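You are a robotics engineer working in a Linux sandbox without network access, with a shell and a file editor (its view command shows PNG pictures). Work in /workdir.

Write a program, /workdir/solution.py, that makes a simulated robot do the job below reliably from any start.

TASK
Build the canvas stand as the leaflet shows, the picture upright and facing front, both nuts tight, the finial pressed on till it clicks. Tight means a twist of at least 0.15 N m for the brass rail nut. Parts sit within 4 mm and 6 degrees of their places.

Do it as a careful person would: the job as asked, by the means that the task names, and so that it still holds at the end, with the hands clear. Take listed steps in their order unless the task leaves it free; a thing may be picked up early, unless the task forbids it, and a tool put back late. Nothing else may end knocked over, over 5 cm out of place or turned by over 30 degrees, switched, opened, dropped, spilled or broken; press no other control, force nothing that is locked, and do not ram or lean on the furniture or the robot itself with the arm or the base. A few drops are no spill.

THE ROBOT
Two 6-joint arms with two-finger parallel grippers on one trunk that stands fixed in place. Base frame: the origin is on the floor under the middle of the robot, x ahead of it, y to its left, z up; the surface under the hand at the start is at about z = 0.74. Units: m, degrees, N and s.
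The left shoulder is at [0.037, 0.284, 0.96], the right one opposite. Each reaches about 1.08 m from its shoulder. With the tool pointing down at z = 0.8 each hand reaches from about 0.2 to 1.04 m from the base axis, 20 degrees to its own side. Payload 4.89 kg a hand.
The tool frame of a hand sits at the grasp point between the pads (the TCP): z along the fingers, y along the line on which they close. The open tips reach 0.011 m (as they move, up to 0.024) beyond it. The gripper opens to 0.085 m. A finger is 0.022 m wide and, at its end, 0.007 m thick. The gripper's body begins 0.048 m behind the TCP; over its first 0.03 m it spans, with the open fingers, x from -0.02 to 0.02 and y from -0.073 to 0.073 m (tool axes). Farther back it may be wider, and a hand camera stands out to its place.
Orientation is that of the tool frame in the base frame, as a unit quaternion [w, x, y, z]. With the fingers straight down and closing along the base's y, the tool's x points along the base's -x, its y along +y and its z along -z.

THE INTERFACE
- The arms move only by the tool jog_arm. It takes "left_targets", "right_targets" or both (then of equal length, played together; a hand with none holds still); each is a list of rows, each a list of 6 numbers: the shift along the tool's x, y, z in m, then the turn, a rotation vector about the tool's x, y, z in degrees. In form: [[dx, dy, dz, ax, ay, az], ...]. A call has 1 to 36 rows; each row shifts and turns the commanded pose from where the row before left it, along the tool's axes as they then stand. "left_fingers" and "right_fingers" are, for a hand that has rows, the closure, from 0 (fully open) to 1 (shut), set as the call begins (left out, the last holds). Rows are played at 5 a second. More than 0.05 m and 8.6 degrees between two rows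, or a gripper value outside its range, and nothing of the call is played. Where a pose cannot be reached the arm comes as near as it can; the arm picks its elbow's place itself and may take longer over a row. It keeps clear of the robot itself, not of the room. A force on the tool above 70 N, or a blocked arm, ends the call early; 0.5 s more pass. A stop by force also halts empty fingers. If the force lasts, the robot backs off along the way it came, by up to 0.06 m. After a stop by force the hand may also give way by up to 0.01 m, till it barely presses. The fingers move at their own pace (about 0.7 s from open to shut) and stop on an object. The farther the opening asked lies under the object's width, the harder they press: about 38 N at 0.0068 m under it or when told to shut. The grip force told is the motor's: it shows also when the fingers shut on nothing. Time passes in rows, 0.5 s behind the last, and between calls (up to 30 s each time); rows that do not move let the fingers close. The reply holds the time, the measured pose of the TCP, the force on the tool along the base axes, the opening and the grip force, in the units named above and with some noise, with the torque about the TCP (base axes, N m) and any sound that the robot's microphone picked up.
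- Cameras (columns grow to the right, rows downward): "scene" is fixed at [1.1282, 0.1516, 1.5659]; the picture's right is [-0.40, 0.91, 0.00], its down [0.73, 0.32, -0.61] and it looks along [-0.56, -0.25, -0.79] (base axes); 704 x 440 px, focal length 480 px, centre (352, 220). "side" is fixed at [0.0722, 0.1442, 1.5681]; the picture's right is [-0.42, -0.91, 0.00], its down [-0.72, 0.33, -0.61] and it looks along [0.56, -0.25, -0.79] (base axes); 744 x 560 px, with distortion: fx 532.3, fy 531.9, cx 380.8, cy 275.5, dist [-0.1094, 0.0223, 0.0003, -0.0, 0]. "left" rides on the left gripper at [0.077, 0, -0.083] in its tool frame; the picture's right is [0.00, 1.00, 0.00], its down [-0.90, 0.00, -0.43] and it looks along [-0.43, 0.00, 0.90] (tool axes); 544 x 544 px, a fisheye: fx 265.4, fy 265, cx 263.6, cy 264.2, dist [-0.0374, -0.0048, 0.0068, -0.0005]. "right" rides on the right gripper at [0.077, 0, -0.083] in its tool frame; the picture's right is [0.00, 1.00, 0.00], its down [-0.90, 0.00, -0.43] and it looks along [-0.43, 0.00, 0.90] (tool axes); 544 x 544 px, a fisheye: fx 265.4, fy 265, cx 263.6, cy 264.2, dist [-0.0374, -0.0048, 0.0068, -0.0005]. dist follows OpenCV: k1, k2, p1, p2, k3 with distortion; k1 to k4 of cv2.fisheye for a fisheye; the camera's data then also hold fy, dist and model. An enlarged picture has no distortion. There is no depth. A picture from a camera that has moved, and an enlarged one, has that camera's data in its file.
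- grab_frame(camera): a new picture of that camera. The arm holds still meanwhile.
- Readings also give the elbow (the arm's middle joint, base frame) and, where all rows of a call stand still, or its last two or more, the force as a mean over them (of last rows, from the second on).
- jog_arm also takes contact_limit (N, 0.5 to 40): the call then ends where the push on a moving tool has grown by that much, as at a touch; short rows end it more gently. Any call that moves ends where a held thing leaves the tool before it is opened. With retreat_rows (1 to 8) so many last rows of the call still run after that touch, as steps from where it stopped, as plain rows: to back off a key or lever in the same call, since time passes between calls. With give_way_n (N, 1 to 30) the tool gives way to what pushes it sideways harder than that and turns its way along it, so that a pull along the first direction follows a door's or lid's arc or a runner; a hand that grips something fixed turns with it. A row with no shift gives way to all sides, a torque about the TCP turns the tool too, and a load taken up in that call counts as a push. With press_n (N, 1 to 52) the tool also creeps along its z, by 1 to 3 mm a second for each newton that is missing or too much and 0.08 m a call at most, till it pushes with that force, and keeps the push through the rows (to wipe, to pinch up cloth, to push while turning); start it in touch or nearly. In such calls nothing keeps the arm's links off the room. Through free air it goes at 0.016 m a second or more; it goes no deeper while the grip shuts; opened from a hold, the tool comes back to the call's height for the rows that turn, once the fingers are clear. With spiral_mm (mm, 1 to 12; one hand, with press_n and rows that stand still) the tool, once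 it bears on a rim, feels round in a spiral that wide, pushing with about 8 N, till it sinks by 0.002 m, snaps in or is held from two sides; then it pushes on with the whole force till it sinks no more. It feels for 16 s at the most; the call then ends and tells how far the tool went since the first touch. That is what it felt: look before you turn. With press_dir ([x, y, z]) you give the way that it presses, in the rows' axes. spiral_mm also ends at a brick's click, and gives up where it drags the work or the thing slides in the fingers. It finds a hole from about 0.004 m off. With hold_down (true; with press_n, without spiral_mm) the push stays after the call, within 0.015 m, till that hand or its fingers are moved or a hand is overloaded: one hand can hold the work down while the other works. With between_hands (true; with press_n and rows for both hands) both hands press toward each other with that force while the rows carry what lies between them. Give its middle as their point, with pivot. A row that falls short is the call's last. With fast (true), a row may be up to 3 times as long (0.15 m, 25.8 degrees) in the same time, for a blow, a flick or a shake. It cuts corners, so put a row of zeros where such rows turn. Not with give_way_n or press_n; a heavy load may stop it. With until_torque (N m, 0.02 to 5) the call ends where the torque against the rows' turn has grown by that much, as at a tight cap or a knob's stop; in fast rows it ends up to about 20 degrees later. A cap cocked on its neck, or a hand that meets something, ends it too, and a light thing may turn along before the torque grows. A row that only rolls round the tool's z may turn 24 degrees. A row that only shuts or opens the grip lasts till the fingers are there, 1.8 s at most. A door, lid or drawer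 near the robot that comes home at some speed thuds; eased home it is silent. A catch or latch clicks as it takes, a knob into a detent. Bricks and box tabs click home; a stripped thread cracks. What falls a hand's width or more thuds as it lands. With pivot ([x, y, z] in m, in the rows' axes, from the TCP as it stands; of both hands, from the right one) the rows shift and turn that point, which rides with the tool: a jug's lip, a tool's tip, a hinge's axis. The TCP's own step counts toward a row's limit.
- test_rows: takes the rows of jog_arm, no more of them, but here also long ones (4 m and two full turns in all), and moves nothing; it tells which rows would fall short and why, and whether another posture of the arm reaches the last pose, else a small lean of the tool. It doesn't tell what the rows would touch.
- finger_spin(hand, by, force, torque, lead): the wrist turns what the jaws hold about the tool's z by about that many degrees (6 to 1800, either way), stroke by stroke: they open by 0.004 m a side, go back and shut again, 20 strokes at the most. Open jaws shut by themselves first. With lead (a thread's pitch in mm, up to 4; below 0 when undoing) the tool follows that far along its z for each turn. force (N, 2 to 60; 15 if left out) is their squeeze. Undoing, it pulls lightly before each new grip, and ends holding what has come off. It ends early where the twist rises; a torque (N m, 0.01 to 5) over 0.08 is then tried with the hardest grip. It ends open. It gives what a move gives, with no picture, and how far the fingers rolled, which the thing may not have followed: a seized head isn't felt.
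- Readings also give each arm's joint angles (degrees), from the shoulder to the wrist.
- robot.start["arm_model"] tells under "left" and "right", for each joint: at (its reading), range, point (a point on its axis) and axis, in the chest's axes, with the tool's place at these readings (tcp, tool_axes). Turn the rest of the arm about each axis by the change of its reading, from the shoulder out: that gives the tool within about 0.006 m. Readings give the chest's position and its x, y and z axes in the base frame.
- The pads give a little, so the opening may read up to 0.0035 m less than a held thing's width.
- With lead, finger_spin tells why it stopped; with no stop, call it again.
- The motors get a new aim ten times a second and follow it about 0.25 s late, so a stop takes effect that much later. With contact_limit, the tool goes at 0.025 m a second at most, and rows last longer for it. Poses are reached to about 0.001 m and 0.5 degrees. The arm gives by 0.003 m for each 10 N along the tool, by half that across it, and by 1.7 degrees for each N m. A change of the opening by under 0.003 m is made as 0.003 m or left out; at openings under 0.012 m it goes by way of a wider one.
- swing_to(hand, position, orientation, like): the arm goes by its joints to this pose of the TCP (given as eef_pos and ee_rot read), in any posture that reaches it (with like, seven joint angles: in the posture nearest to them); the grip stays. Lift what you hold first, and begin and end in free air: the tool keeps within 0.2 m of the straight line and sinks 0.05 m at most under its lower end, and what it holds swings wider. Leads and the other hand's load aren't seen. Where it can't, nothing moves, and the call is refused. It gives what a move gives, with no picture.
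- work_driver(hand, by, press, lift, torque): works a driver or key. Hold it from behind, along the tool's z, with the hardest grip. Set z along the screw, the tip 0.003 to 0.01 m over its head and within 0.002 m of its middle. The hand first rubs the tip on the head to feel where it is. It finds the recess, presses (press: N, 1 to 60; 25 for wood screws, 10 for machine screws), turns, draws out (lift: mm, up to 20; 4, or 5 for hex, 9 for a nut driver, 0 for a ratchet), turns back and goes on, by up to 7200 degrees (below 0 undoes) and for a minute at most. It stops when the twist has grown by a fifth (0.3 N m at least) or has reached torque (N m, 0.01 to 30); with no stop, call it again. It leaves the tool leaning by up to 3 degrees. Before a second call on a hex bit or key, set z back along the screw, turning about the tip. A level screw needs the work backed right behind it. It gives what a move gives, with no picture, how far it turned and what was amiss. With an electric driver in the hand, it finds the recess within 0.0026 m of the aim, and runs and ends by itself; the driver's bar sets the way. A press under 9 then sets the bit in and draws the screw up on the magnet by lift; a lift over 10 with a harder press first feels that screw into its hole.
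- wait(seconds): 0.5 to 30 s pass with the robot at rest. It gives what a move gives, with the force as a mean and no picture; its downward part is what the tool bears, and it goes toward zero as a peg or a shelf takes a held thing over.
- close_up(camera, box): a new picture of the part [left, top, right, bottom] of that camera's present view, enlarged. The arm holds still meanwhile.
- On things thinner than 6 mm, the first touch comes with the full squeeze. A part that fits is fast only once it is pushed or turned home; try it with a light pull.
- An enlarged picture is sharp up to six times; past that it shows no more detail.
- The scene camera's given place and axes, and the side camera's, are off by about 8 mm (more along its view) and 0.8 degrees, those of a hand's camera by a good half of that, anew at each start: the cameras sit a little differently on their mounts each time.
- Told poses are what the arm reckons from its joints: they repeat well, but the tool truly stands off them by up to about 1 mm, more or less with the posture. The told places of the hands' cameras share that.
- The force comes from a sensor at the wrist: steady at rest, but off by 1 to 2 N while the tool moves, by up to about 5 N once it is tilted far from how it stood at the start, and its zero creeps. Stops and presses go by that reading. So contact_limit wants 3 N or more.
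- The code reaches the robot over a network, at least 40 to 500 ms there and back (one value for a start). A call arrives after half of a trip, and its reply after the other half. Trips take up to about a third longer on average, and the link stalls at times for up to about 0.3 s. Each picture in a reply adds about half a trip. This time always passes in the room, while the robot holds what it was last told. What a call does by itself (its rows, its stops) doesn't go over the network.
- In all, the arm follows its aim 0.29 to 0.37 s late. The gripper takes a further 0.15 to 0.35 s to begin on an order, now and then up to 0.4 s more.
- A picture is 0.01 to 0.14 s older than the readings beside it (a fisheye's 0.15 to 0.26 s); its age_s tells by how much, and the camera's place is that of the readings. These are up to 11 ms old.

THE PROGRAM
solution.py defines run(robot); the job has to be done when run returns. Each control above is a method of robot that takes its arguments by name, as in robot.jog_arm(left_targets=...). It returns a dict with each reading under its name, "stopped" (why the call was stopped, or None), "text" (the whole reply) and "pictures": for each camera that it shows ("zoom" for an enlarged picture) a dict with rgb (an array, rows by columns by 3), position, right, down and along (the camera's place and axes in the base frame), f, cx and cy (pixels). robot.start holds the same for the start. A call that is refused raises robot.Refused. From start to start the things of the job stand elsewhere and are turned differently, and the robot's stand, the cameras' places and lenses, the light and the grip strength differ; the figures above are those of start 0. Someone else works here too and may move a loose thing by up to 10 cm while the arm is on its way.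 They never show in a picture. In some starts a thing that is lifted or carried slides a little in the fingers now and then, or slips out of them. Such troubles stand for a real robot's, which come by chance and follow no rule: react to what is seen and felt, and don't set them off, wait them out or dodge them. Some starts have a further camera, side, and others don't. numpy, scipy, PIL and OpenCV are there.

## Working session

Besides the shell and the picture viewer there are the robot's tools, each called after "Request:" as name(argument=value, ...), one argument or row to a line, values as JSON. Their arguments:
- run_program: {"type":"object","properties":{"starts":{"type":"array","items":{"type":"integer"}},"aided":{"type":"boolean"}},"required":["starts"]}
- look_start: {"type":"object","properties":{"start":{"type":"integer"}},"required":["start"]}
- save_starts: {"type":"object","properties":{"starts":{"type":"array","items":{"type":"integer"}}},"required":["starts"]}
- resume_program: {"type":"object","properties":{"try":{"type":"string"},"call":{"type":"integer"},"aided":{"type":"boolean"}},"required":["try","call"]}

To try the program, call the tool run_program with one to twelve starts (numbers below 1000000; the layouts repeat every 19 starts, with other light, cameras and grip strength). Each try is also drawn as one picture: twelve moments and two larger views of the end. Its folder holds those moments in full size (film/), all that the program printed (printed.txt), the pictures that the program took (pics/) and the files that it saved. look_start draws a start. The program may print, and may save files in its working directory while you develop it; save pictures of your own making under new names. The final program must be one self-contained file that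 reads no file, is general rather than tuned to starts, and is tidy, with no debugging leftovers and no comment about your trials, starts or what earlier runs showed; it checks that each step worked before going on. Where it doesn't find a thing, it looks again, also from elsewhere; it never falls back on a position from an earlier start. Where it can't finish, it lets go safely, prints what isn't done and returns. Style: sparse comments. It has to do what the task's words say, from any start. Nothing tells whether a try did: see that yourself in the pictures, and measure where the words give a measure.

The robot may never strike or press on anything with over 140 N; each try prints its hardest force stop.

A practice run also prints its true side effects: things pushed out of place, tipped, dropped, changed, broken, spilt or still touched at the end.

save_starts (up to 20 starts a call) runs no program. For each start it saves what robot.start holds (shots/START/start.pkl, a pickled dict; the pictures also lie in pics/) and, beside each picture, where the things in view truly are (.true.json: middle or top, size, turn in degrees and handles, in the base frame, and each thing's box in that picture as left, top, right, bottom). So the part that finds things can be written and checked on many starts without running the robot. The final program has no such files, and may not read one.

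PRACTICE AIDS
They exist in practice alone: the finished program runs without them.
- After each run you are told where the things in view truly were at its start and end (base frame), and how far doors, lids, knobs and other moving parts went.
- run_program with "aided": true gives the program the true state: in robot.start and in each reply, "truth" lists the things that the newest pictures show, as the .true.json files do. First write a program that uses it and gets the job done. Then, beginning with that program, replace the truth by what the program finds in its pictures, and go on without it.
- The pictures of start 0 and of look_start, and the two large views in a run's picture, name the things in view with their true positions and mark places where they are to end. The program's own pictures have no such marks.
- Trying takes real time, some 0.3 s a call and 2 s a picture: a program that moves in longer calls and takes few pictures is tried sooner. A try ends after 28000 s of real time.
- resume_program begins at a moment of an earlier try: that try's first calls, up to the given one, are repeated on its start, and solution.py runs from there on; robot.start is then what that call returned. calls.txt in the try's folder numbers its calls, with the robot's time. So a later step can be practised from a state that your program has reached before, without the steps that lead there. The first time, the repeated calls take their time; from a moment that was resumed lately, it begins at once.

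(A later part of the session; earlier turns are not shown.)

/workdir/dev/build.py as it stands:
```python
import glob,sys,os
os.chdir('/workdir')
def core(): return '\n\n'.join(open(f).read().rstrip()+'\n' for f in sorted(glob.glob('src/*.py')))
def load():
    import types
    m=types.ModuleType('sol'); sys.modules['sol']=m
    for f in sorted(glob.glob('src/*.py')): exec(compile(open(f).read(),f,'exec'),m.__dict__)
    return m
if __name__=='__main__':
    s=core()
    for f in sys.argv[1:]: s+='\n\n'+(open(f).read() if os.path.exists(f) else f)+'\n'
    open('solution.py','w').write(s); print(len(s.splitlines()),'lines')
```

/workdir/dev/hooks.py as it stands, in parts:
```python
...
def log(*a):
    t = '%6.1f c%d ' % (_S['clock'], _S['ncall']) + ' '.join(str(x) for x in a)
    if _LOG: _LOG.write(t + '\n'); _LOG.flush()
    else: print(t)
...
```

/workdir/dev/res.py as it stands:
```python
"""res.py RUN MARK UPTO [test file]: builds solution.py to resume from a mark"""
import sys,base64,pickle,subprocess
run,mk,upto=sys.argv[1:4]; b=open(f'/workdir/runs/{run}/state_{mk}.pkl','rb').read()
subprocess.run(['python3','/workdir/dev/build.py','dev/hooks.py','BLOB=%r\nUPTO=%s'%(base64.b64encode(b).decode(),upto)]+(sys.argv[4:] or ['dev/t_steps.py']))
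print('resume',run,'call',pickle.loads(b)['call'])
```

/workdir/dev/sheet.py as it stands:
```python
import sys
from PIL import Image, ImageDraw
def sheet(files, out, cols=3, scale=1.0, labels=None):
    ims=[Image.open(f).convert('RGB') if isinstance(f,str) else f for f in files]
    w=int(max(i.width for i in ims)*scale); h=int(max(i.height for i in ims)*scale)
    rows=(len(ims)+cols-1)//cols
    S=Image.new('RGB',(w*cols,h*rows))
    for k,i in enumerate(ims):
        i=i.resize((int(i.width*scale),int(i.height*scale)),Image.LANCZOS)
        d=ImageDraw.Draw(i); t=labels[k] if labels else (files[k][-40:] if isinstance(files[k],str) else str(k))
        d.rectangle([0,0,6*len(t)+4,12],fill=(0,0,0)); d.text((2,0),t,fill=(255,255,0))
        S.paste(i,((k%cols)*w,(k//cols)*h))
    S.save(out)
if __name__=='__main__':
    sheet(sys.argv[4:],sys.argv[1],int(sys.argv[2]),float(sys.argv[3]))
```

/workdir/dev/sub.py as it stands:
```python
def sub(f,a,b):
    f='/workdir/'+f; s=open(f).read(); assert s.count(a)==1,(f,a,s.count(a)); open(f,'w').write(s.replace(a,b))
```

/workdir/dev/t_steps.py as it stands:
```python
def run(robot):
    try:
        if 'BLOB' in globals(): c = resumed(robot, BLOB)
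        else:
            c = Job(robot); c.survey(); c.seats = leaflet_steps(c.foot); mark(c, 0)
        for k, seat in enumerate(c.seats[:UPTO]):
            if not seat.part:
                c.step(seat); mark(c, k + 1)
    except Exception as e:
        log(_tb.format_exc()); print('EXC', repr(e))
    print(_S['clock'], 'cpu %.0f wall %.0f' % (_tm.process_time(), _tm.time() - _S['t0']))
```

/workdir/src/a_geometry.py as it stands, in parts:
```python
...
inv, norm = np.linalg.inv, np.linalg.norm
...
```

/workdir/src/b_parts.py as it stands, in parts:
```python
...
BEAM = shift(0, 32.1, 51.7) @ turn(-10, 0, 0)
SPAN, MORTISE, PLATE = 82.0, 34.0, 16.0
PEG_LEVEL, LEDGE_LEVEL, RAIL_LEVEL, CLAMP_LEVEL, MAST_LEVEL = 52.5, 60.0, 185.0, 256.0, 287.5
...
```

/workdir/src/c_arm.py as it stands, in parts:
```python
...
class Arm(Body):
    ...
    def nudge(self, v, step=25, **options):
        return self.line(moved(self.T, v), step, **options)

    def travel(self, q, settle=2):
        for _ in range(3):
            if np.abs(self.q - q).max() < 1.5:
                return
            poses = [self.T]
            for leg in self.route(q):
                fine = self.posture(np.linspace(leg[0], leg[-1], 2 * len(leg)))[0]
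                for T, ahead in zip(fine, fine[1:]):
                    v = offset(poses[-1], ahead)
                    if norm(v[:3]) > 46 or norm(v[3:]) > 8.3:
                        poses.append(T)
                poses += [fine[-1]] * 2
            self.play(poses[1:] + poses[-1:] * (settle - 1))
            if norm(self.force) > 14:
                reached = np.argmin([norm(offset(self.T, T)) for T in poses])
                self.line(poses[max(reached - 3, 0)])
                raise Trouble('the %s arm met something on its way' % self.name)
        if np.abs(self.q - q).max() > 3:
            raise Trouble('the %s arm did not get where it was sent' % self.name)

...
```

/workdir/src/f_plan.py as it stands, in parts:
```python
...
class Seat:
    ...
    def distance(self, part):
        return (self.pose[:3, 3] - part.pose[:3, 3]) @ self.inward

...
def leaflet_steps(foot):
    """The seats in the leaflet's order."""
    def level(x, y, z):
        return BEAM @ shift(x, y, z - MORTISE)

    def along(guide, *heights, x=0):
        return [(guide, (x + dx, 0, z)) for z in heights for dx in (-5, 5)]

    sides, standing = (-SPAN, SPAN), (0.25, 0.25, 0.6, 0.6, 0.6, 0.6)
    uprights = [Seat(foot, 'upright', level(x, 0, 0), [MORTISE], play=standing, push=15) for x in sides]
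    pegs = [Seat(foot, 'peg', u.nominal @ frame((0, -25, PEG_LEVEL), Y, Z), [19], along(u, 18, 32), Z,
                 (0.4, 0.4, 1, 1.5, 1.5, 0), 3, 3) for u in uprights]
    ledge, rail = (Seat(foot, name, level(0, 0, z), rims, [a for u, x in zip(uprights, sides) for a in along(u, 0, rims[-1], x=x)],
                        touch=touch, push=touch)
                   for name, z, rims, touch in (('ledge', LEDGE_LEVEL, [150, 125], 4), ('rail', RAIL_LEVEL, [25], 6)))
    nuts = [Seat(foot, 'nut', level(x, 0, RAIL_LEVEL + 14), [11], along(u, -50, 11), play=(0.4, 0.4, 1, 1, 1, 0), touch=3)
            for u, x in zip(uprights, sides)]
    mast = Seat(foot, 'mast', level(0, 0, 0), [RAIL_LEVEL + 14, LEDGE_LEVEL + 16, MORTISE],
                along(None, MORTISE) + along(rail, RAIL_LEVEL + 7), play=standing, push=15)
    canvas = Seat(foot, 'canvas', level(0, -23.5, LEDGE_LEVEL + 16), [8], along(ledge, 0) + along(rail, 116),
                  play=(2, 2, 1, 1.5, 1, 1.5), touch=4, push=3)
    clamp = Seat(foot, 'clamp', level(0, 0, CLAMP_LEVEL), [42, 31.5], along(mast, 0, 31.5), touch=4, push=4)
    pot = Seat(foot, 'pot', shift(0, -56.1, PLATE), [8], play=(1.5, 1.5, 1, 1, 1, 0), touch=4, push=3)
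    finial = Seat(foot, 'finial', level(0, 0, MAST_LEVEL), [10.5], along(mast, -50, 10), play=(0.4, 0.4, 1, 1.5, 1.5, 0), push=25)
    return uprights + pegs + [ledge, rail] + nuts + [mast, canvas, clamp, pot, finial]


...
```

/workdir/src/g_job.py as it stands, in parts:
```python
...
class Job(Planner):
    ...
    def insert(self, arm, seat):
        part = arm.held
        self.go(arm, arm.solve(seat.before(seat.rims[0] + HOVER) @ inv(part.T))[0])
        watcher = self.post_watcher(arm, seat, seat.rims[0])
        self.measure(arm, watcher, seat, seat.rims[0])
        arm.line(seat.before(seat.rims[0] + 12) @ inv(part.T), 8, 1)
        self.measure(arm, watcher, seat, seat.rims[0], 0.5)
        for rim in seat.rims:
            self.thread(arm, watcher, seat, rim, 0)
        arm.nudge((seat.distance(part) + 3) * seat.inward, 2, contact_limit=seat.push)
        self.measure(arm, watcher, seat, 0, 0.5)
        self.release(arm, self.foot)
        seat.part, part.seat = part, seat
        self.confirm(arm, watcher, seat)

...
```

Request:
resume_program(
  try="014_start0",
  call=109,
)

```text
start 0: the program ran to its end; ended at 290 s after 12 calls; force stops 0; side effects: mini upright1 is still touched; picture: runs/015_start0/film.png
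truly, at the start (base frame, m): easel foot middle [0.594, -0.184, 0.767], turned -178.0 degrees; easel upright middle [0.741, -0.134, 0.747], turned 175.0 degrees; ledge peg middle [0.665, -0.021, 0.758], turned 99.0 degrees; easel upright middle [0.795, -0.171, 0.747], turned -176.0 degrees; ledge peg middle [0.49, 0.024, 0.758], turned 22.0 degrees; canvas ledge middle [0.406, -0.16, 0.751], turned -90.0 degrees; easel top rail middle [0.915, -0.095, 0.747], turned 84.0 degrees; easel mast middle [0.839, -0.168, 0.746], turned 180.0 degrees; little sunset canvas middle [0.31, -0.187, 0.838], turned 65.0 degrees; canvas clamp middle [0.299, -0.039, 0.752], turned -119.0 degrees; blue dipper pot middle [0.404, -0.01, 0.765], turned -62.0 degrees; brass rail nut middle [0.626, -0.018, 0.747], turned -102.0 degrees; brass rail nut middle [0.55, -0.034, 0.747], turned 113.0 degrees; mast finial middle [0.47, -0.05, 0.752], turned -63.0 degrees; leaflet middle [0.6, -0.39, 0.873], turned -180.0 degrees; slotted canvas block middle [0.31, -0.187, 0.756], turned -115.0 degrees
truly, at the end (base frame, m): easel foot middle [0.594, -0.184, 0.767], turned -178.0 degrees; easel upright middle [0.677, -0.228, 0.865], turned -178.0 degrees; ledge peg middle [0.665, -0.021, 0.758], turned 99.0 degrees; easel upright middle [0.513, -0.236, 0.874], turned -178.0 degrees; ledge peg middle [0.49, 0.024, 0.758], turned 22.0 degrees; canvas ledge middle [0.406, -0.16, 0.751], turned -90.0 degrees; easel top rail middle [0.915, -0.095, 0.747], turned 84.0 degrees; easel mast middle [0.839, -0.168, 0.746], turned 180.0 degrees; little sunset canvas middle [0.31, -0.187, 0.838], turned 65.0 degrees; canvas clamp middle [0.299, -0.039, 0.752], turned -119.0 degrees; blue dipper pot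 middle [0.404, -0.01, 0.765], turned -62.0 degrees; brass rail nut middle [0.626, -0.018, 0.747], turned -102.0 degrees; brass rail nut middle [0.55, -0.034, 0.747], turned 113.0 degrees; mast finial middle [0.47, -0.05, 0.752], turned -63.0 degrees; leaflet middle [0.6, -0.39, 0.873], turned -180.0 degrees; slotted canvas block middle [0.31, -0.187, 0.756], turned -115.0 degrees
```

```bash
cd /workdir && cut -c1-260 runs/015_start0/log.txt
```

```text
 268.6 c116    jog_arm l 1 d [-2.6  0.  -1.5]  -> [ 513.  -214.1  879.9] F [ 1.2 -3.9 -2.7] M [0.3, 0.16, -0.15] w 17.9/32 
 272.2 c117    jog_arm l 16 d [13.9  0.   7.9] {'contact_limit': 20} -> [ 513.  -213.1  877.5] F [ 1.8 -5.8 -1.8] M [0.1, 0.16, -0.18] w 17.9/33 stopped in row 15 (left hand): TOUCH
 273.9 c118    wait r 1 d [0 0 0] {'seconds': 1} -> [ 476.1 -333.3 1009.6] F [1.5 0.  0.4] M [-0.04, 0.14, 0.01] w 85.0/0 
 274.9 c119    jog_arm l 1 d [-2.6  0.  -1.5]  -> [ 512.8 -213.7  879.2] F [ 2.  -5.3 -3.2] M [0.13, 0.12, -0.16] w 17.9/32 
 276.8 c120    jog_arm l 9 d [7.  0.  3.9] {'contact_limit': 4} -> [ 512.7 -213.2  877.4] F [ 1.8 -5.6 -2. ] M [0.16, 0.14, -0.16] w 17.9/33 stopped in row 6 (left hand): TOUCH
 277.8 c121    jog_arm l 1 d [-1.7  0.  -1. ]  -> [ 513.2 -214.5  879.4] F [ 1.7 -5.3 -4.1] M [-0.03, 0.16, -0.17] w 17.9/33 
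 281.8 c122    jog_arm l 16 d [13.9  0.   7.9] {'contact_limit': 38} -> [ 512.6 -212.   877. ] F [ 0.3 -9.8 25.8] M [-0.18, 0.25, -0.14] w 17.9/33 
 283.4 c123    wait r 1 d [0 0 0] {'seconds': 1} -> [ 475.7 -333.2 1009.9] F [1.3 0.5 0.4] M [-0.1, 0.11, -0.02] w 85.0/0 
 284.4 c124    jog_arm l 1 d [-2.6  0.  -1.4]  -> [ 512.6 -212.2  877. ] F [ 1.1 -9.9 20.1] M [-0.22, 0.15, -0.13] w 17.9/33 
 285.9 c125    jog_arm l 9 d [ 7.  -0.   3.8] {'contact_limit': 4} -> [ 513.  -213.1  877.1] F [ 1.4 -5.2 -0.5] M [0.17, 0.18, -0.17] w 17.9/33 stopped in row 5 (left hand): TOUCH
 286.9 c126    jog_arm l 1 d [-1.8  0.  -1. ]  -> [ 513.1 -214.7  877.3] F [ 2.  -5.1 -4.4] M [0.14, 0.11, -0.18] w 17.9/32 
 289.5 c127    jog_arm l 9 d [-7. -0. -4.] {'contact_limit': 6} -> [ 512.5 -216.   885.9] F [ 2.4 -5.4 -3. ] M [0.2, 0.03, -0.16] w 17.9/33 
```

```bash
cd /workdir && python3 - <<'EOF'
import sys; sys.path.insert(0,'dev')
from sub import sub
sub('src/b_parts.py',"82.0, 34.0, 16.0","82.0, 30.0, 16.0")
sub('src/g_job.py',"arm.nudge((seat.distance(part) + 3) * seat.inward, 2, contact_limit=seat.push)","arm.nudge((seat.distance(part) + 3 + seat.push / 1.8) * seat.inward, 2, contact_limit=seat.push)")
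sub('src/f_plan.py',"[MORTISE], play=standing, push=15)","[MORTISE], play=standing)")
sub('src/c_arm.py',"norm(self.force) > 14","norm(self.force) > 17")
EOF
cat > dev/lg.sh <<'EOF'
#!/bin/bash
# lg.sh RUN [from-pattern] [to-pattern]
f=/workdir/runs/$1/log.txt
sed -n "/${2:-.}/,/${3:-ZZZZ}/p" $f | grep -v " view \| route \| release \| pick  \| thread  " | sed -E 's/ [a-z]+\(0.00 1.00 0\)//g; s/ [a-z]+\[[-+]0.0[0-9](,[-+]0.0[0-9])+\]//g; s/jog_arm //; s/ +/ /g; s/M \[[^]]*\] //; s/stopped in row ([0-9]+) \([a-z]+ hand\):/row \1/; s/contact_limit/lim/; s/(_fingers.: 0...)[0-9]*/\1/; s/ [0-9.]+s$//' | cut -c1-${W:-230}
EOF
chmod +x dev/lg.sh; python3 dev/res.py 014_start0 2 4
```

```text
1613 lines
resume 014_start0 call 115
```

Request:
resume_program(
  try="014_start0",
  call=115,
)

```text
start 0: the program ran to its end; ended at 441 s after 85 calls; force stops 0; side effects: none; picture: runs/016_start0/film.png
truly, at the start (base frame, m): easel foot middle [0.594, -0.184, 0.767], turned -178.0 degrees; easel upright middle [0.741, -0.134, 0.747], turned 175.0 degrees; ledge peg middle [0.665, -0.021, 0.758], turned 99.0 degrees; easel upright middle [0.795, -0.171, 0.747], turned -176.0 degrees; ledge peg middle [0.49, 0.024, 0.758], turned 22.0 degrees; canvas ledge middle [0.406, -0.16, 0.751], turned -90.0 degrees; easel top rail middle [0.915, -0.095, 0.747], turned 84.0 degrees; easel mast middle [0.839, -0.168, 0.746], turned 180.0 degrees; little sunset canvas middle [0.31, -0.187, 0.838], turned 65.0 degrees; canvas clamp middle [0.299, -0.039, 0.752], turned -119.0 degrees; blue dipper pot middle [0.404, -0.01, 0.765], turned -62.0 degrees; brass rail nut middle [0.626, -0.018, 0.747], turned -102.0 degrees; brass rail nut middle [0.55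, -0.034, 0.747], turned 113.0 degrees; mast finial middle [0.47, -0.05, 0.752], turned -63.0 degrees; leaflet middle [0.6, -0.39, 0.873], turned -180.0 degrees; slotted canvas block middle [0.31, -0.187, 0.756], turned -115.0 degrees
truly, at the end (base frame, m): easel foot middle [0.594, -0.186, 0.767], turned -178.0 degrees; easel upright middle [0.678, -0.229, 0.865], turned -178.0 degrees; ledge peg middle [0.513, -0.218, 0.814], turned -176.0 degrees; easel upright middle [0.514, -0.236, 0.865], turned -178.0 degrees; ledge peg middle [0.677, -0.212, 0.814], turned -9.0 degrees; canvas ledge middle [0.406, -0.16, 0.751], turned -90.0 degrees; easel top rail middle [0.915, -0.095, 0.747], turned 84.0 degrees; easel mast middle [0.839, -0.168, 0.746], turned 180.0 degrees; little sunset canvas middle [0.31, -0.187, 0.838], turned 65.0 degrees; canvas clamp middle [0.299, -0.039, 0.752], turned -119.0 degrees; blue dipper pot middle [0.404, -0.01, 0.765], turned -62.0 degrees; brass rail nut middle [0.546, 0.009, 0.747], turned -99.0 degrees; brass rail nut middle [0.55, -0.034, 0.747], turned 113.0 degrees; mast finial middle [0.47, -0.05, 0.752], turned -63.0 degrees; leaflet middle [0.6, -0.39, 0.873], turned -180.0 degrees; slotted canvas block middle [0.31, -0.187, 0.756], turned -115.0 degrees
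440.8 cpu 22 wall 312
```

```bash
cd /workdir && dev/lg.sh 016_start0
```

```text
 0.0 c115 plan peg right cost 4.5 w 15 at [ 0. 19.2 26. ] z [-0. -0.7 -0.7] cam [-0. 0.7 -0.7] skew 0 stop [731.6 -30.7 746.9]
 283.6 c116 r 1 d [0 0 0] {'right_fingers': 0.73} -> [ 476.1 -333.3 1009.6] F [1.3 0.4 0.3] w 23.0/0 
 289.2 c117 l 24 d [ 218.8 714.8 -572.4] -> [ 527.3 582.7 1247.1] F [ 0.2 -1.3 -0.3] w 25.7/0 
 296.7 c118 r 33 d [ 511.7 85.2 -101.5] -> [487.5 95.3 814.2] F [ 1.7 -1.8 0. ] w 23.0/0 
 296.7 c119 fit 0 views [0] peg(0.83 0.85 49)
 296.7 c119 peg[+2.95,-1.84,-0.12,+0.00,+0.01,-0.00]
 296.7 c119 sight 3.5
 298.5 c120 r 4 d [-0.8 2.9 43.6] -> [491.2 62.8 785.4] F [ 1.4 -1.5 0. ] w 23.0/0 
 298.5 c121 fit 1 views [1] peg(0.84 0.76 46)
 298.5 c121 peg[+0.31,-0.03,+0.39,+0.00,+0.01,-0.00]
 298.5 c121 sight 0.6
 301.1 c122 r 8 d [ 0.2 -0.1 28.1] {'lim': 6} -> [491.9 42.7 766.3] F [ 1.5 -1.7 0. ] w 23.0/0 
 302.5 c123 r 1 d [0 0 0] {'right_fingers': 0.90} -> [491.9 42.6 766.3] F [ 1.5 -1.8 -0.4] w 14.8/31 
 304.3 c124 r 5 d [-36.5 0. -34.2] -> [491.9 42.5 815.8] F [ 1.4 -1.9 -0.3] w 14.8/30 
 309.6 c125 r 21 d [-221.9 129.2 -99.9] -> [749.1 -49.5 802.3] F [2.5 0.2 2.3] w 14.8/30 
 309.6 c126 fit 2 views [2] peg(0.72 0.09 23)
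 309.6 c126 peg[-0.21,+0.13,+0.51,-0.02,-1.12,+0.01]
 311.2 c127 r 3 d [-19.8 1.2 20.6] -> [749.7 -49.8 773.8] F [ 2.1 -0.4 2.8] w 14.8/30 
 314.2 c128 r 12 d [-8. 0.3 8.1] {'lim': 3.5} -> [750. -49.9 765.4] F [ 2.3 -0.2 3.5] w 14.8/30 row 12 TOUCH
 315.6 c129 r 1 d [0 0 0] {'right_fingers': 0.73} -> [750. -49.9 765.4] F [ 2.1 -0.4 2.3] w 23.8/0 
 317.8 c130 r 7 d [ -0. -0. -70.] -> [783.6 -84.8 815.8] F [ 1.9 -0.1 2.1] w 23.8/0 
 317.8 c130 set_down
 317.8 c130 plan peg left cost 1.8 w 15 at [-14.3 14.3 -1.8] z [ 0.2 -0.2 -1. ] cam [-0.7 0.7 -0.3] skew 0 stop False
 319.8 c131 l 1 d [0 0 0] {'left_fingers': 0.73} -> [ 527.7 582.6 1247. ] F [ 0.2 -0.9 0. ] w 22.6/0 
 324.6 c132 r 20 d [ 110.2 -482.1 -533.5] -> [ 531.1 -586. 1243.9] F [ 0.8 -0.2 0.5] w 23.8/0 
 329.6 c133 l 21 d [-214.1 -642.2 450.8] -> [717.5 -15.7 833.3] F [ 1.1 -1.8 -0.1] w 22.6/0 
 329.6 c134 fit 3 views [3] peg(0.82 0.90 41)
 329.6 c134 peg[+2.18,+0.90,-0.27,+0.00,+0.00,-0.91]
 329.6 c134 sight 2.7
 331.5 c135 l 4 d [-2.7 1.8 41.1] -> [727.6 -23.7 793.6] F [ 0.3 -2.3 -0.2] w 22.6/0 
 331.5 c136 fit 4 views [4] peg(0.81 0.90 39)
 331.5 c136 peg[+0.39,-0.37,-0.14,+0.00,+0.00,+0.12]
 331.5 c136 sight 0.6
 333.9 c137 l 7 d [-0.4 0.1 27.9] {'lim': 6} -> [733.7 -29.5 767.6] F [ 1.1 -1.7 -0.5] w 22.6/0 
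 335.3 c138 l 1 d [0 0 0] {'left_fingers': 0.90} -> [733.6 -29.4 767.5] F [ 0.9 -1.7 -0.6] w 14.8/30 
 337.1 c139 l 5 d [-13.1 -0. -48.2] -> [733.6 -29.2 817. ] F [ 0.5 -2.2 -0.6] w 14.8/30 
 340.1 c140 l 11 d [-97.8 -94.3 -32.7] -> [ 660.4 -152.9 836.5] F [-0.4 -4.6 -1. ] w 14.8/30 
 340.1 c140 vantage right [ 2. 47. 57. 82. 82. 20.]
 346.3 c141 r 15 d [-103.5 415.8 350. ] -> [ 749.8 -232.7 902.5] F [ 0.7 -0.7 1.6] w 23.8/0 
 346.3 c143 fit 5 views [5, 6] peg(0.59 0.45 19) foot(0.80 0.98 33) upright(0.85 1.00 62)
 346.3 c143 peg[+1.99,-0.08,-0.79,-0.01,-1.41,-0.05] foot[+0.12,-0.22,-0.16,-0.00,-0.24,-0.24] upright[-0.01,+0.13,-0.11,-0.33,-0.37,+0.15] tool[+0.54,-0.59,+0.52,+0.04,+0.10,+0.01]
 346.3 c143 measure seat->part [ -0.29 -3.88 -43.6 -1.14 -0.84 -0.49] foot [ 593.7 -184.7 -0.2]
 348.2 c144 l 3 d [-13.3 2.7 0.8] -> [ 660.5 -167.1 837.6] F [-0.6 -4.3 -0.7] w 14.8/30 
 348.2 c146 fit 6 views [7, 8] peg(0.70 0.54 30) foot(0.80 1.00 33) upright(0.87 1.00 61)
 348.2 c146 peg[+0.27,+0.11,-0.30,-0.02,+0.12,-0.05] foot[+0.18,+0.06,-0.17,+0.01,-0.24,-0.01] upright[-0.03,+0.10,-0.13,-0.32,-0.38,+0.14] tool[+0.50,-0.47,+0.19,+0.04,+0.10,+0.03]
 348.2 c146 measure seat->part [ -0.24 0.04 -30.62 -0.26 -0.08 0.24] foot [ 593.9 -184.6 -0.2]
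 350.3 c147 l 4 d [-7.4 0.2 2. ] {'lim': 6} -> [ 662.5 -174.7 835.5] F [-1.2 -4.3 0.1] w 14.8/30 
 350.3 c149 fit 7 views [9, 10] peg(0.77 1.00 34) foot(0.80 1.00 32) upright(0.88 1.00 61)
 350.3 c149 peg[-0.90,+0.06,-0.33,-0.01,+1.34,-0.02] foot[-0.05,-0.47,+0.00,+0.02,-0.26,-0.06] upright[-0.06,+0.09,-0.08,-0.30,-0.41,+0.18] tool[+0.44,-1.03,+0.00,+0.05,+0.10,+0.01]
 350.3 c149 measure seat->part [ 0.06 0.07 -23.15 1.15 0.86 0.07] foot [ 593.9 -185.1 0. ]
 352.1 c150 l 2 d [-1.6 -0.1 0.4] -> [ 661.6 -175.8 835.7] F [-1. -4.8 0.5] w 14.8/31 
 354.6 c151 l 9 d [-8.2 0. 2.2] {'lim': 3} -> [ 661.3 -184.5 834.8] F [-0.2 -3.6 -1.4] w 14.8/30 
 357.2 c152 l 9 d [-16.9 0.1 4.4] {'lim': 3} -> [ 662. -197.7 832.3] F [-1. -4.3 -0.6] w 14.8/30 row 9 TOUCH
 357.2 c154 fit 8 views [11, 12] peg(0.38 0.00 6) foot(0.76 1.00 26) upright(0.85 1.00 45)
 357.2 c154 peg[-0.39,-0.03,+1.09,+0.00,-1.78,-0.00] foot[+0.34,-0.40,+0.04,+0.11,-0.25,+0.02] upright[+0.05,+0.03,+0.00,-0.56,+0.02,-0.04] tool[+0.60,+0.02,+0.33,+0.06,+0.09,+0.03]
 357.2 c154 measure seat->part [ 0.44 -0.65 0.84 -1.69 -0.88 -0.44] foot [ 594.2 -185.4 0. ]
 359.1 c155 l 1 d [0 0 0] {'left_fingers': 0.73} -> [ 662.5 -197.2 832.1] F [-0.9 -4.5 -0.7] w 23.8/0 
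 361.3 c156 l 7 d [ 0. -0. -70.] -> [ 614. -190.2 882.2] F [-0.1 -4.3 -0.5] w 23.8/0 
 361.3 c158 fit 9 views [13, 14] foot(0.86 0.98 48) upright(0.86 1.00 60) peg(0.75 0.37 51)
 361.3 c158 foot[-0.02,-0.29,-0.32,-0.03,-0.29,-0.08] upright[+0.01,-0.09,+0.00,-0.76,-0.12,+0.01] peg[+0.57,-1.19,-0.59,-4.53,-1.39,-0.00] tool[+0.64,-0.61,+0.31,+0.03,+0.11,-0.00]
 361.3 c158 confirm seat->part [ 0.43 -1.27 -0.64 -4.73 -1.44 0.14] foot [ 594.2 -185.8 -0.3]
 361.3 c158 == MARK 3 call 158
 361.3 c158 plan peg right cost 4.5 w 15 at [16.6 -9.6 26. ] z [-0.6 0.4 -0.7] cam [ 0.6 -0.3 -0.7] skew 0 stop [731.6 -30.7 746.9]
 368.2 c159 r 1 d [0 0 0] {'right_fingers': 0.73} -> [ 749.9 -232.5 902.5] F [ 0.6 -0.5 1.6] w 23.8/0 
 375.7 c160 l 32 d [ 599.8 866.9 -221.7] -> [ 528.1 582.9 1246.9] F [ 0.7 -0.8 0.4] w 23.8/0 
 382.2 c161 r 28 d [-73.9 14.1 124.3] -> [726.5 -55.9 814.2] F [ 1.9 -0.7 2.7] w 23.8/0 
 382.2 c162 fit 10 views [15] peg(0.83 0.86 49)
 382.2 c162 peg[-0.64,+0.13,+0.24,+0.00,-0.00,-0.00]
 382.2 c162 sight 0.7
 384.0 c163 r 4 d [-0.3 0.4 42.8] -> [699.4 -39.9 785. ] F [ 1.9 -0.6 3.1] w 23.8/0 
 384.0 c164 fit 11 views [16] peg(0.78 0.73 42)
 384.0 c164 peg[+0.15,-0.22,+0.41,+0.01,-0.00,+0.00]
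 384.0 c164 sight 0.3
 386.4 c165 r 7 d [ 0.2 0.3 26.9] {'lim': 6} -> [682.8 -30.6 766.6] F [ 1.9 -0.5 2.8] w 23.8/0 
 387.8 c166 r 1 d [0 0 0] {'right_fingers': 0.90} -> [683.1 -30.7 766.9] F [ 1.5 -0.2 5.3] w 14.8/31 
 389.6 c167 r 5 d [-36.7 -0. -34. ] -> [683.1 -30.7 815.9] F [1.5 0. 2.6] w 14.8/31 
 396.1 c168 r 27 d [-14.1 -35. -34.9] -> [748.4 -48.9 802.5] F [1.8 0.3 2.8] w 14.8/30 
 396.1 c169 fit 12 views [17] peg(0.72 0.07 21)
 396.1 c169 peg[-0.13,+0.38,+1.10,+0.05,-0.43,-0.11]
 397.8 c170 r 3 d [-19.9 0.1 19.1] -> [749.6 -49.8 773.3] F [ 1.7 -0.1 2.3] w 14.8/30 
 400.7 c171 r 11 d [-7.5 0.2 7.2] {'lim': 3.5} -> [749.9 -49.8 765.8] F [ 2.1 -0.4 3. ] w 14.8/31 row 11 TOUCH
 402.1 c172 r 1 d [0 0 0] {'right_fingers': 0.73} -> [749.8 -49.8 765.8] F [ 1.9 -0.4 2.2] w 23.8/0 
 404.2 c173 r 7 d [ -0. 0. -70.] -> [782.9 -85. 816.9] F [ 1.5 -0.4 2.4] w 23.8/0 
 404.2 c173 set_down
 404.2 c173 plan peg right cost 1.8 w 15 at [14.3 14.3 -1.8] z [ 0.2 -0.2 -1. ] cam [-0.7 0.7 -0.3] skew 0 stop False
 405.7 c174 r 1 d [0 0 0] {'right_fingers': 0.73} -> [782.8 -84.9 816.8] F [ 2. -0.4 2.3] w 23.8/0 
 408.5 c175 r 10 d [72.8 3.4 9.5] -> [718.1 -16.3 835.4] F [ 0.7 -0.4 -0.7] w 23.8/0 
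 408.5 c176 fit 13 views [18] peg(0.78 0.82 40)
 408.5 c176 peg[+0.16,-0.56,-0.42,+0.00,+0.00,+0.72]
 408.5 c176 sight 0.9
 410.3 c177 r 4 d [-0.4 -1.3 42.6] -> [725.2 -25.2 793.7] F [ 0.1 -0.7 0. ] w 23.8/0 
 410.3 c178 fit 14 views [19] peg(0.79 0.83 38)
 410.3 c178 peg[+0.08,-0.34,-0.35,+0.00,+0.00,+0.04]
 410.3 c178 sight 0.4
 412.8 c179 r 7 d [-0. 0.3 27.9] {'lim': 6} -> [730.1 -29.8 766.7] F [ 0.1 -0.5 0.1] w 23.8/0 
 414.4 c180 r 1 d [0 0 0] {'right_fingers': 0.90} -> [730.1 -29.9 766.9] F [ 0. -1.1 0.1] w 14.4/29 
 416.1 c181 r 5 d [-12.9 -0. -48.3] -> [730.1 -30.3 817.3] F [ 0.4 -0.6 0. ] w 14.4/30 
 419.6 c182 r 13 d [ -6.1 -229.7 53.6] -> [ 525.1 -159.5 838.5] F [ 1.2 -1.3 2. ] w 14.4/29 
 419.6 c182 vantage left [ 52. 26. 113. 181. 106. 52.]
 425.9 c183 l 26 d [ 436.5 -676.7 136.3] -> [ 425.8 -152. 947.2] F [ 0.1 -4.5 -1.8] w 23.8/0 
 425.9 c185 fit 15 views [20, 21] peg(0.76 0.58 34) foot(0.84 0.84 98) upright(0.83 1.00 49) peg(0.00 0.00 0)
 425.9 c185 peg[-0.07,+0.41,-1.30,-0.03,+1.10,+0.02] foot[+0.69,-0.26,-0.74,-0.05,-0.04,-0.13] upright[-0.08,+0.09,-0.27,-0.82,-0.13,-0.01] tool[+0.45,-0.30,+1.49,-0.02,+0.01,+0.02]
 425.9 c185 measure seat->part [ 0.88 -0.37 -42. 0.1 -0.18 0.52] foot [ 594.8 -186. -0.7]
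 427.9 c186 r 3 d [-10.4 -0.7 3.3] -> [ 525.7 -171.2 836. ] F [ 1.4 -1. 2.3] w 14.4/29 
 427.9 c188 fit 16 views [22, 23] peg(0.74 0.59 32) foot(0.84 1.00 91) upright(0.85 1.00 51) peg(0.00 0.00 0)
 427.9 c188 peg[+0.27,-0.04,-0.17,+0.00,-0.33,+0.01] foot[+0.04,+0.17,-0.42,-0.04,-0.03,-0.02] upright[-0.08,+0.09,-0.06,-0.81,-0.12,-0.03] tool[+0.19,-0.18,+1.30,-0.01,+0.00,+0.01]
 427.9 c188 measure seat->part [ -0.32 -0.7 -30.58 -0.34 -0.01 0.05] foot [ 594.8 -185.9 -0.4]
 430.0 c189 r 4 d [-7.6 -0.2 1.4] {'lim': 6} -> [ 525.3 -178.6 836.1] F [ 1. -1.5 2.3] w 14.4/29 
 430.0 c191 fit 17 views [24, 25] peg(0.75 1.00 36) foot(0.83 1.00 79) upright(0.80 1.00 44) peg(0.00 0.00 0)
 430.0 c191 peg[-0.13,-0.03,-0.05,+0.00,-0.22,+0.01] foot[+0.01,-0.06,-0.17,-0.03,-0.06,+0.02] upright[-0.04,+0.10,-0.15,-0.73,-0.04,-0.06] tool[+0.12,-0.39,+1.32,-0.00,+0.02,+0.01]
 430.0 c191 measure seat->part [ -0.42 0.57 -23.35 0.04 0.08 -0.28] foot [ 594.8 -185.9 -0.2]
 431.8 c192 r 2 d [-2.2 0.6 0.7] -> [ 525.3 -181. 835. ] F [ 1.1 -1.6 2.1] w 14.4/29 
 434.1 c193 r 8 d [-7.5 -0. 2.1] {'lim': 3} -> [ 525.5 -188.3 833.2] F [ 1.5 -0.8 2.2] w 14.4/29 
 436.6 c194 r 9 d [-17.1 0.1 4.9] {'lim': 3} -> [ 526.4 -201.5 831.2] F [ 1.4 -1.2 2.2] w 14.4/30 row 9 TOUCH
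 436.6 c196 fit 18 views [26, 27] peg(0.64 0.28 18) foot(0.83 1.00 49) upright(0.74 1.00 29) peg(0.00 0.00 0)
 436.6 c196 peg[+0.04,-0.04,-0.15,+0.01,-0.87,+0.01] foot[+0.09,-0.24,-0.04,-0.04,+0.06,+0.31] upright[-0.09,-0.00,+0.00,-0.75,-0.05,+0.09] tool[-0.47,+0.14,+0.90,-0.01,-0.04,+0.03]
 436.6 c196 measure seat->part [ 0. -0.73 0.06 -1.04 0.32 0.12] foot [ 594.9 -186.2 -0. ]
 438.6 c197 r 1 d [0 0 0] {'right_fingers': 0.73} -> [ 526.6 -201.5 831. ] F [ 1.6 -1.1 2.3] w 23.8/0 
 440.8 c198 r 7 d [ 0. -0. -70.] -> [ 573.7 -190.9 881.3] F [ 0.7 -1.5 1.9] w 23.8/0 
 440.8 c200 fit 19 views [28, 29] foot(0.87 0.89 113) upright(0.80 1.00 45) peg(0.00 0.00 0) peg(0.79 0.48 58)
 440.8 c200 foot[-0.07,-0.07,-0.26,-0.10,-0.02,+0.09] upright[+0.04,-0.01,+0.00,-0.80,-0.05,+0.10] peg[-0.89,-1.34,-0.28,-2.27,+2.15,-0.00] tool[-0.23,-0.06,+0.76,-0.04,-0.00,-0.00]
 440.8 c200 confirm seat->part [-0.75 -1.37 -0.31 -2.31 2.14 -0.01] foot [ 594.9 -186.3 -0.3]
 440.8 c200 == MARK 4 call 200
```

View /workdir/runs/016_start0/film.png

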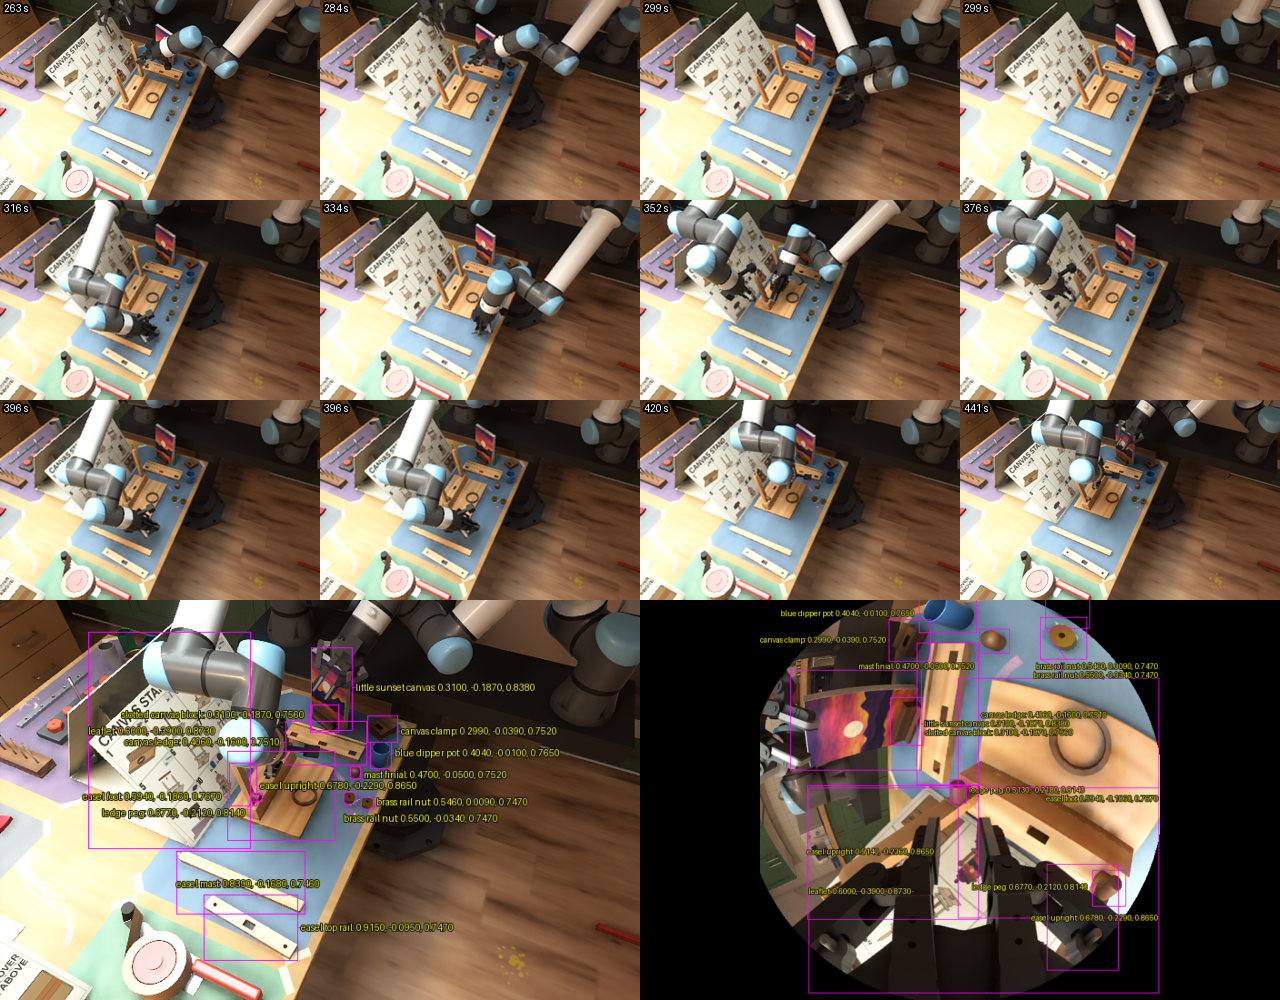

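```bash
cd /workdir && python3 dev/res.py 016_start0 4 6; python3 dev/sheet.py /tmp/o.png 3 0.6 runs/016_start0/f007*.jpg runs/016_start0/f009*.jpg runs/016_start0/f019*.jpg
```

```text
1613 lines
resume 016_start0 call 200
```

View /tmp/o.png

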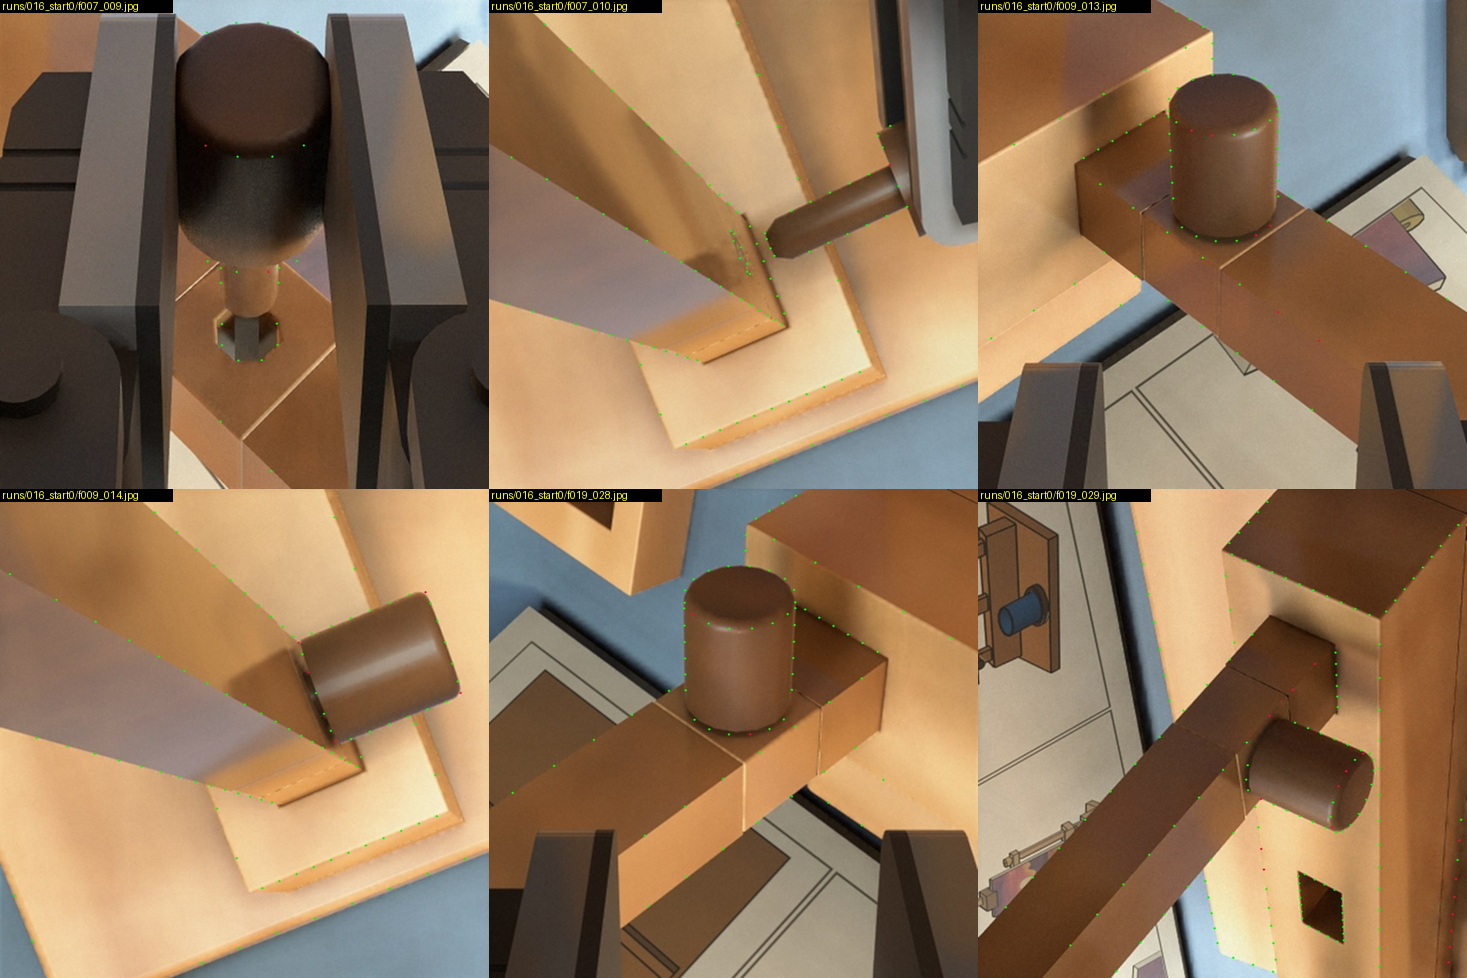

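Request:
resume_program(
  try="016_start0",
  call=200,
)

```text
start 0: the program ran to its end; ended at 593 s after 83 calls; force stops 0; side effects: none; picture: runs/017_start0/film.png
truly, at the start (base frame, m): easel foot middle [0.594, -0.184, 0.767], turned -178.0 degrees; easel upright middle [0.741, -0.134, 0.747], turned 175.0 degrees; ledge peg middle [0.665, -0.021, 0.758], turned 99.0 degrees; easel upright middle [0.795, -0.171, 0.747], turned -176.0 degrees; ledge peg middle [0.49, 0.024, 0.758], turned 22.0 degrees; canvas ledge middle [0.406, -0.16, 0.751], turned -90.0 degrees; easel top rail middle [0.915, -0.095, 0.747], turned 84.0 degrees; easel mast middle [0.839, -0.168, 0.746], turned 180.0 degrees; little sunset canvas middle [0.31, -0.187, 0.838], turned 65.0 degrees; canvas clamp middle [0.299, -0.039, 0.752], turned -119.0 degrees; blue dipper pot middle [0.404, -0.01, 0.765], turned -62.0 degrees; brass rail nut middle [0.626, -0.018, 0.747], turned -102.0 degrees; brass rail nut middle [0.55, -0.034, 0.747], turned 113.0 degrees; mast finial middle [0.47, -0.05, 0.752], turned -63.0 degrees; leaflet middle [0.6, -0.39, 0.873], turned -180.0 degrees; slotted canvas block middle [0.31, -0.187, 0.756], turned -115.0 degrees
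truly, at the end (base frame, m): easel foot middle [0.594, -0.186, 0.767], turned -178.0 degrees; easel upright middle [0.677, -0.229, 0.865], turned -178.0 degrees; easel upright middle [0.513, -0.235, 0.865], turned -178.0 degrees; ledge peg middle [0.677, -0.212, 0.814], turned -4.0 degrees; canvas ledge middle [0.595, -0.213, 0.833], turned -178.0 degrees; easel top rail middle [0.596, -0.248, 0.951], turned 2.0 degrees; easel mast middle [0.839, -0.168, 0.746], turned 180.0 degrees; little sunset canvas middle [0.31, -0.187, 0.838], turned 65.0 degrees; canvas clamp middle [0.299, -0.039, 0.752], turned -119.0 degrees; blue dipper pot middle [0.404, -0.01, 0.765], turned -62.0 degrees; brass rail nut middle [0.546, 0.009, 0.747], turned -99.0 degrees; brass rail nut middle [0.55, -0.034, 0.747], turned 113.0 degrees; mast finial middle [0.47, -0.05, 0.752], turned -63.0 degrees; leaflet middle [0.6, -0.39, 0.873], turned -180.0 degrees; slotted canvas block middle [0.31, -0.187, 0.756], turned -115.0 degrees; leaflet middle [0.555, -0.589, 0.873], turned 0.0 degrees
truly, parts that move: brown carton right wall turns from 90 (shut) to 0 (open) degrees: 2 at the start, 2 to 2 on the way, 2 at the end
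592.7 cpu 10 wall 615
```

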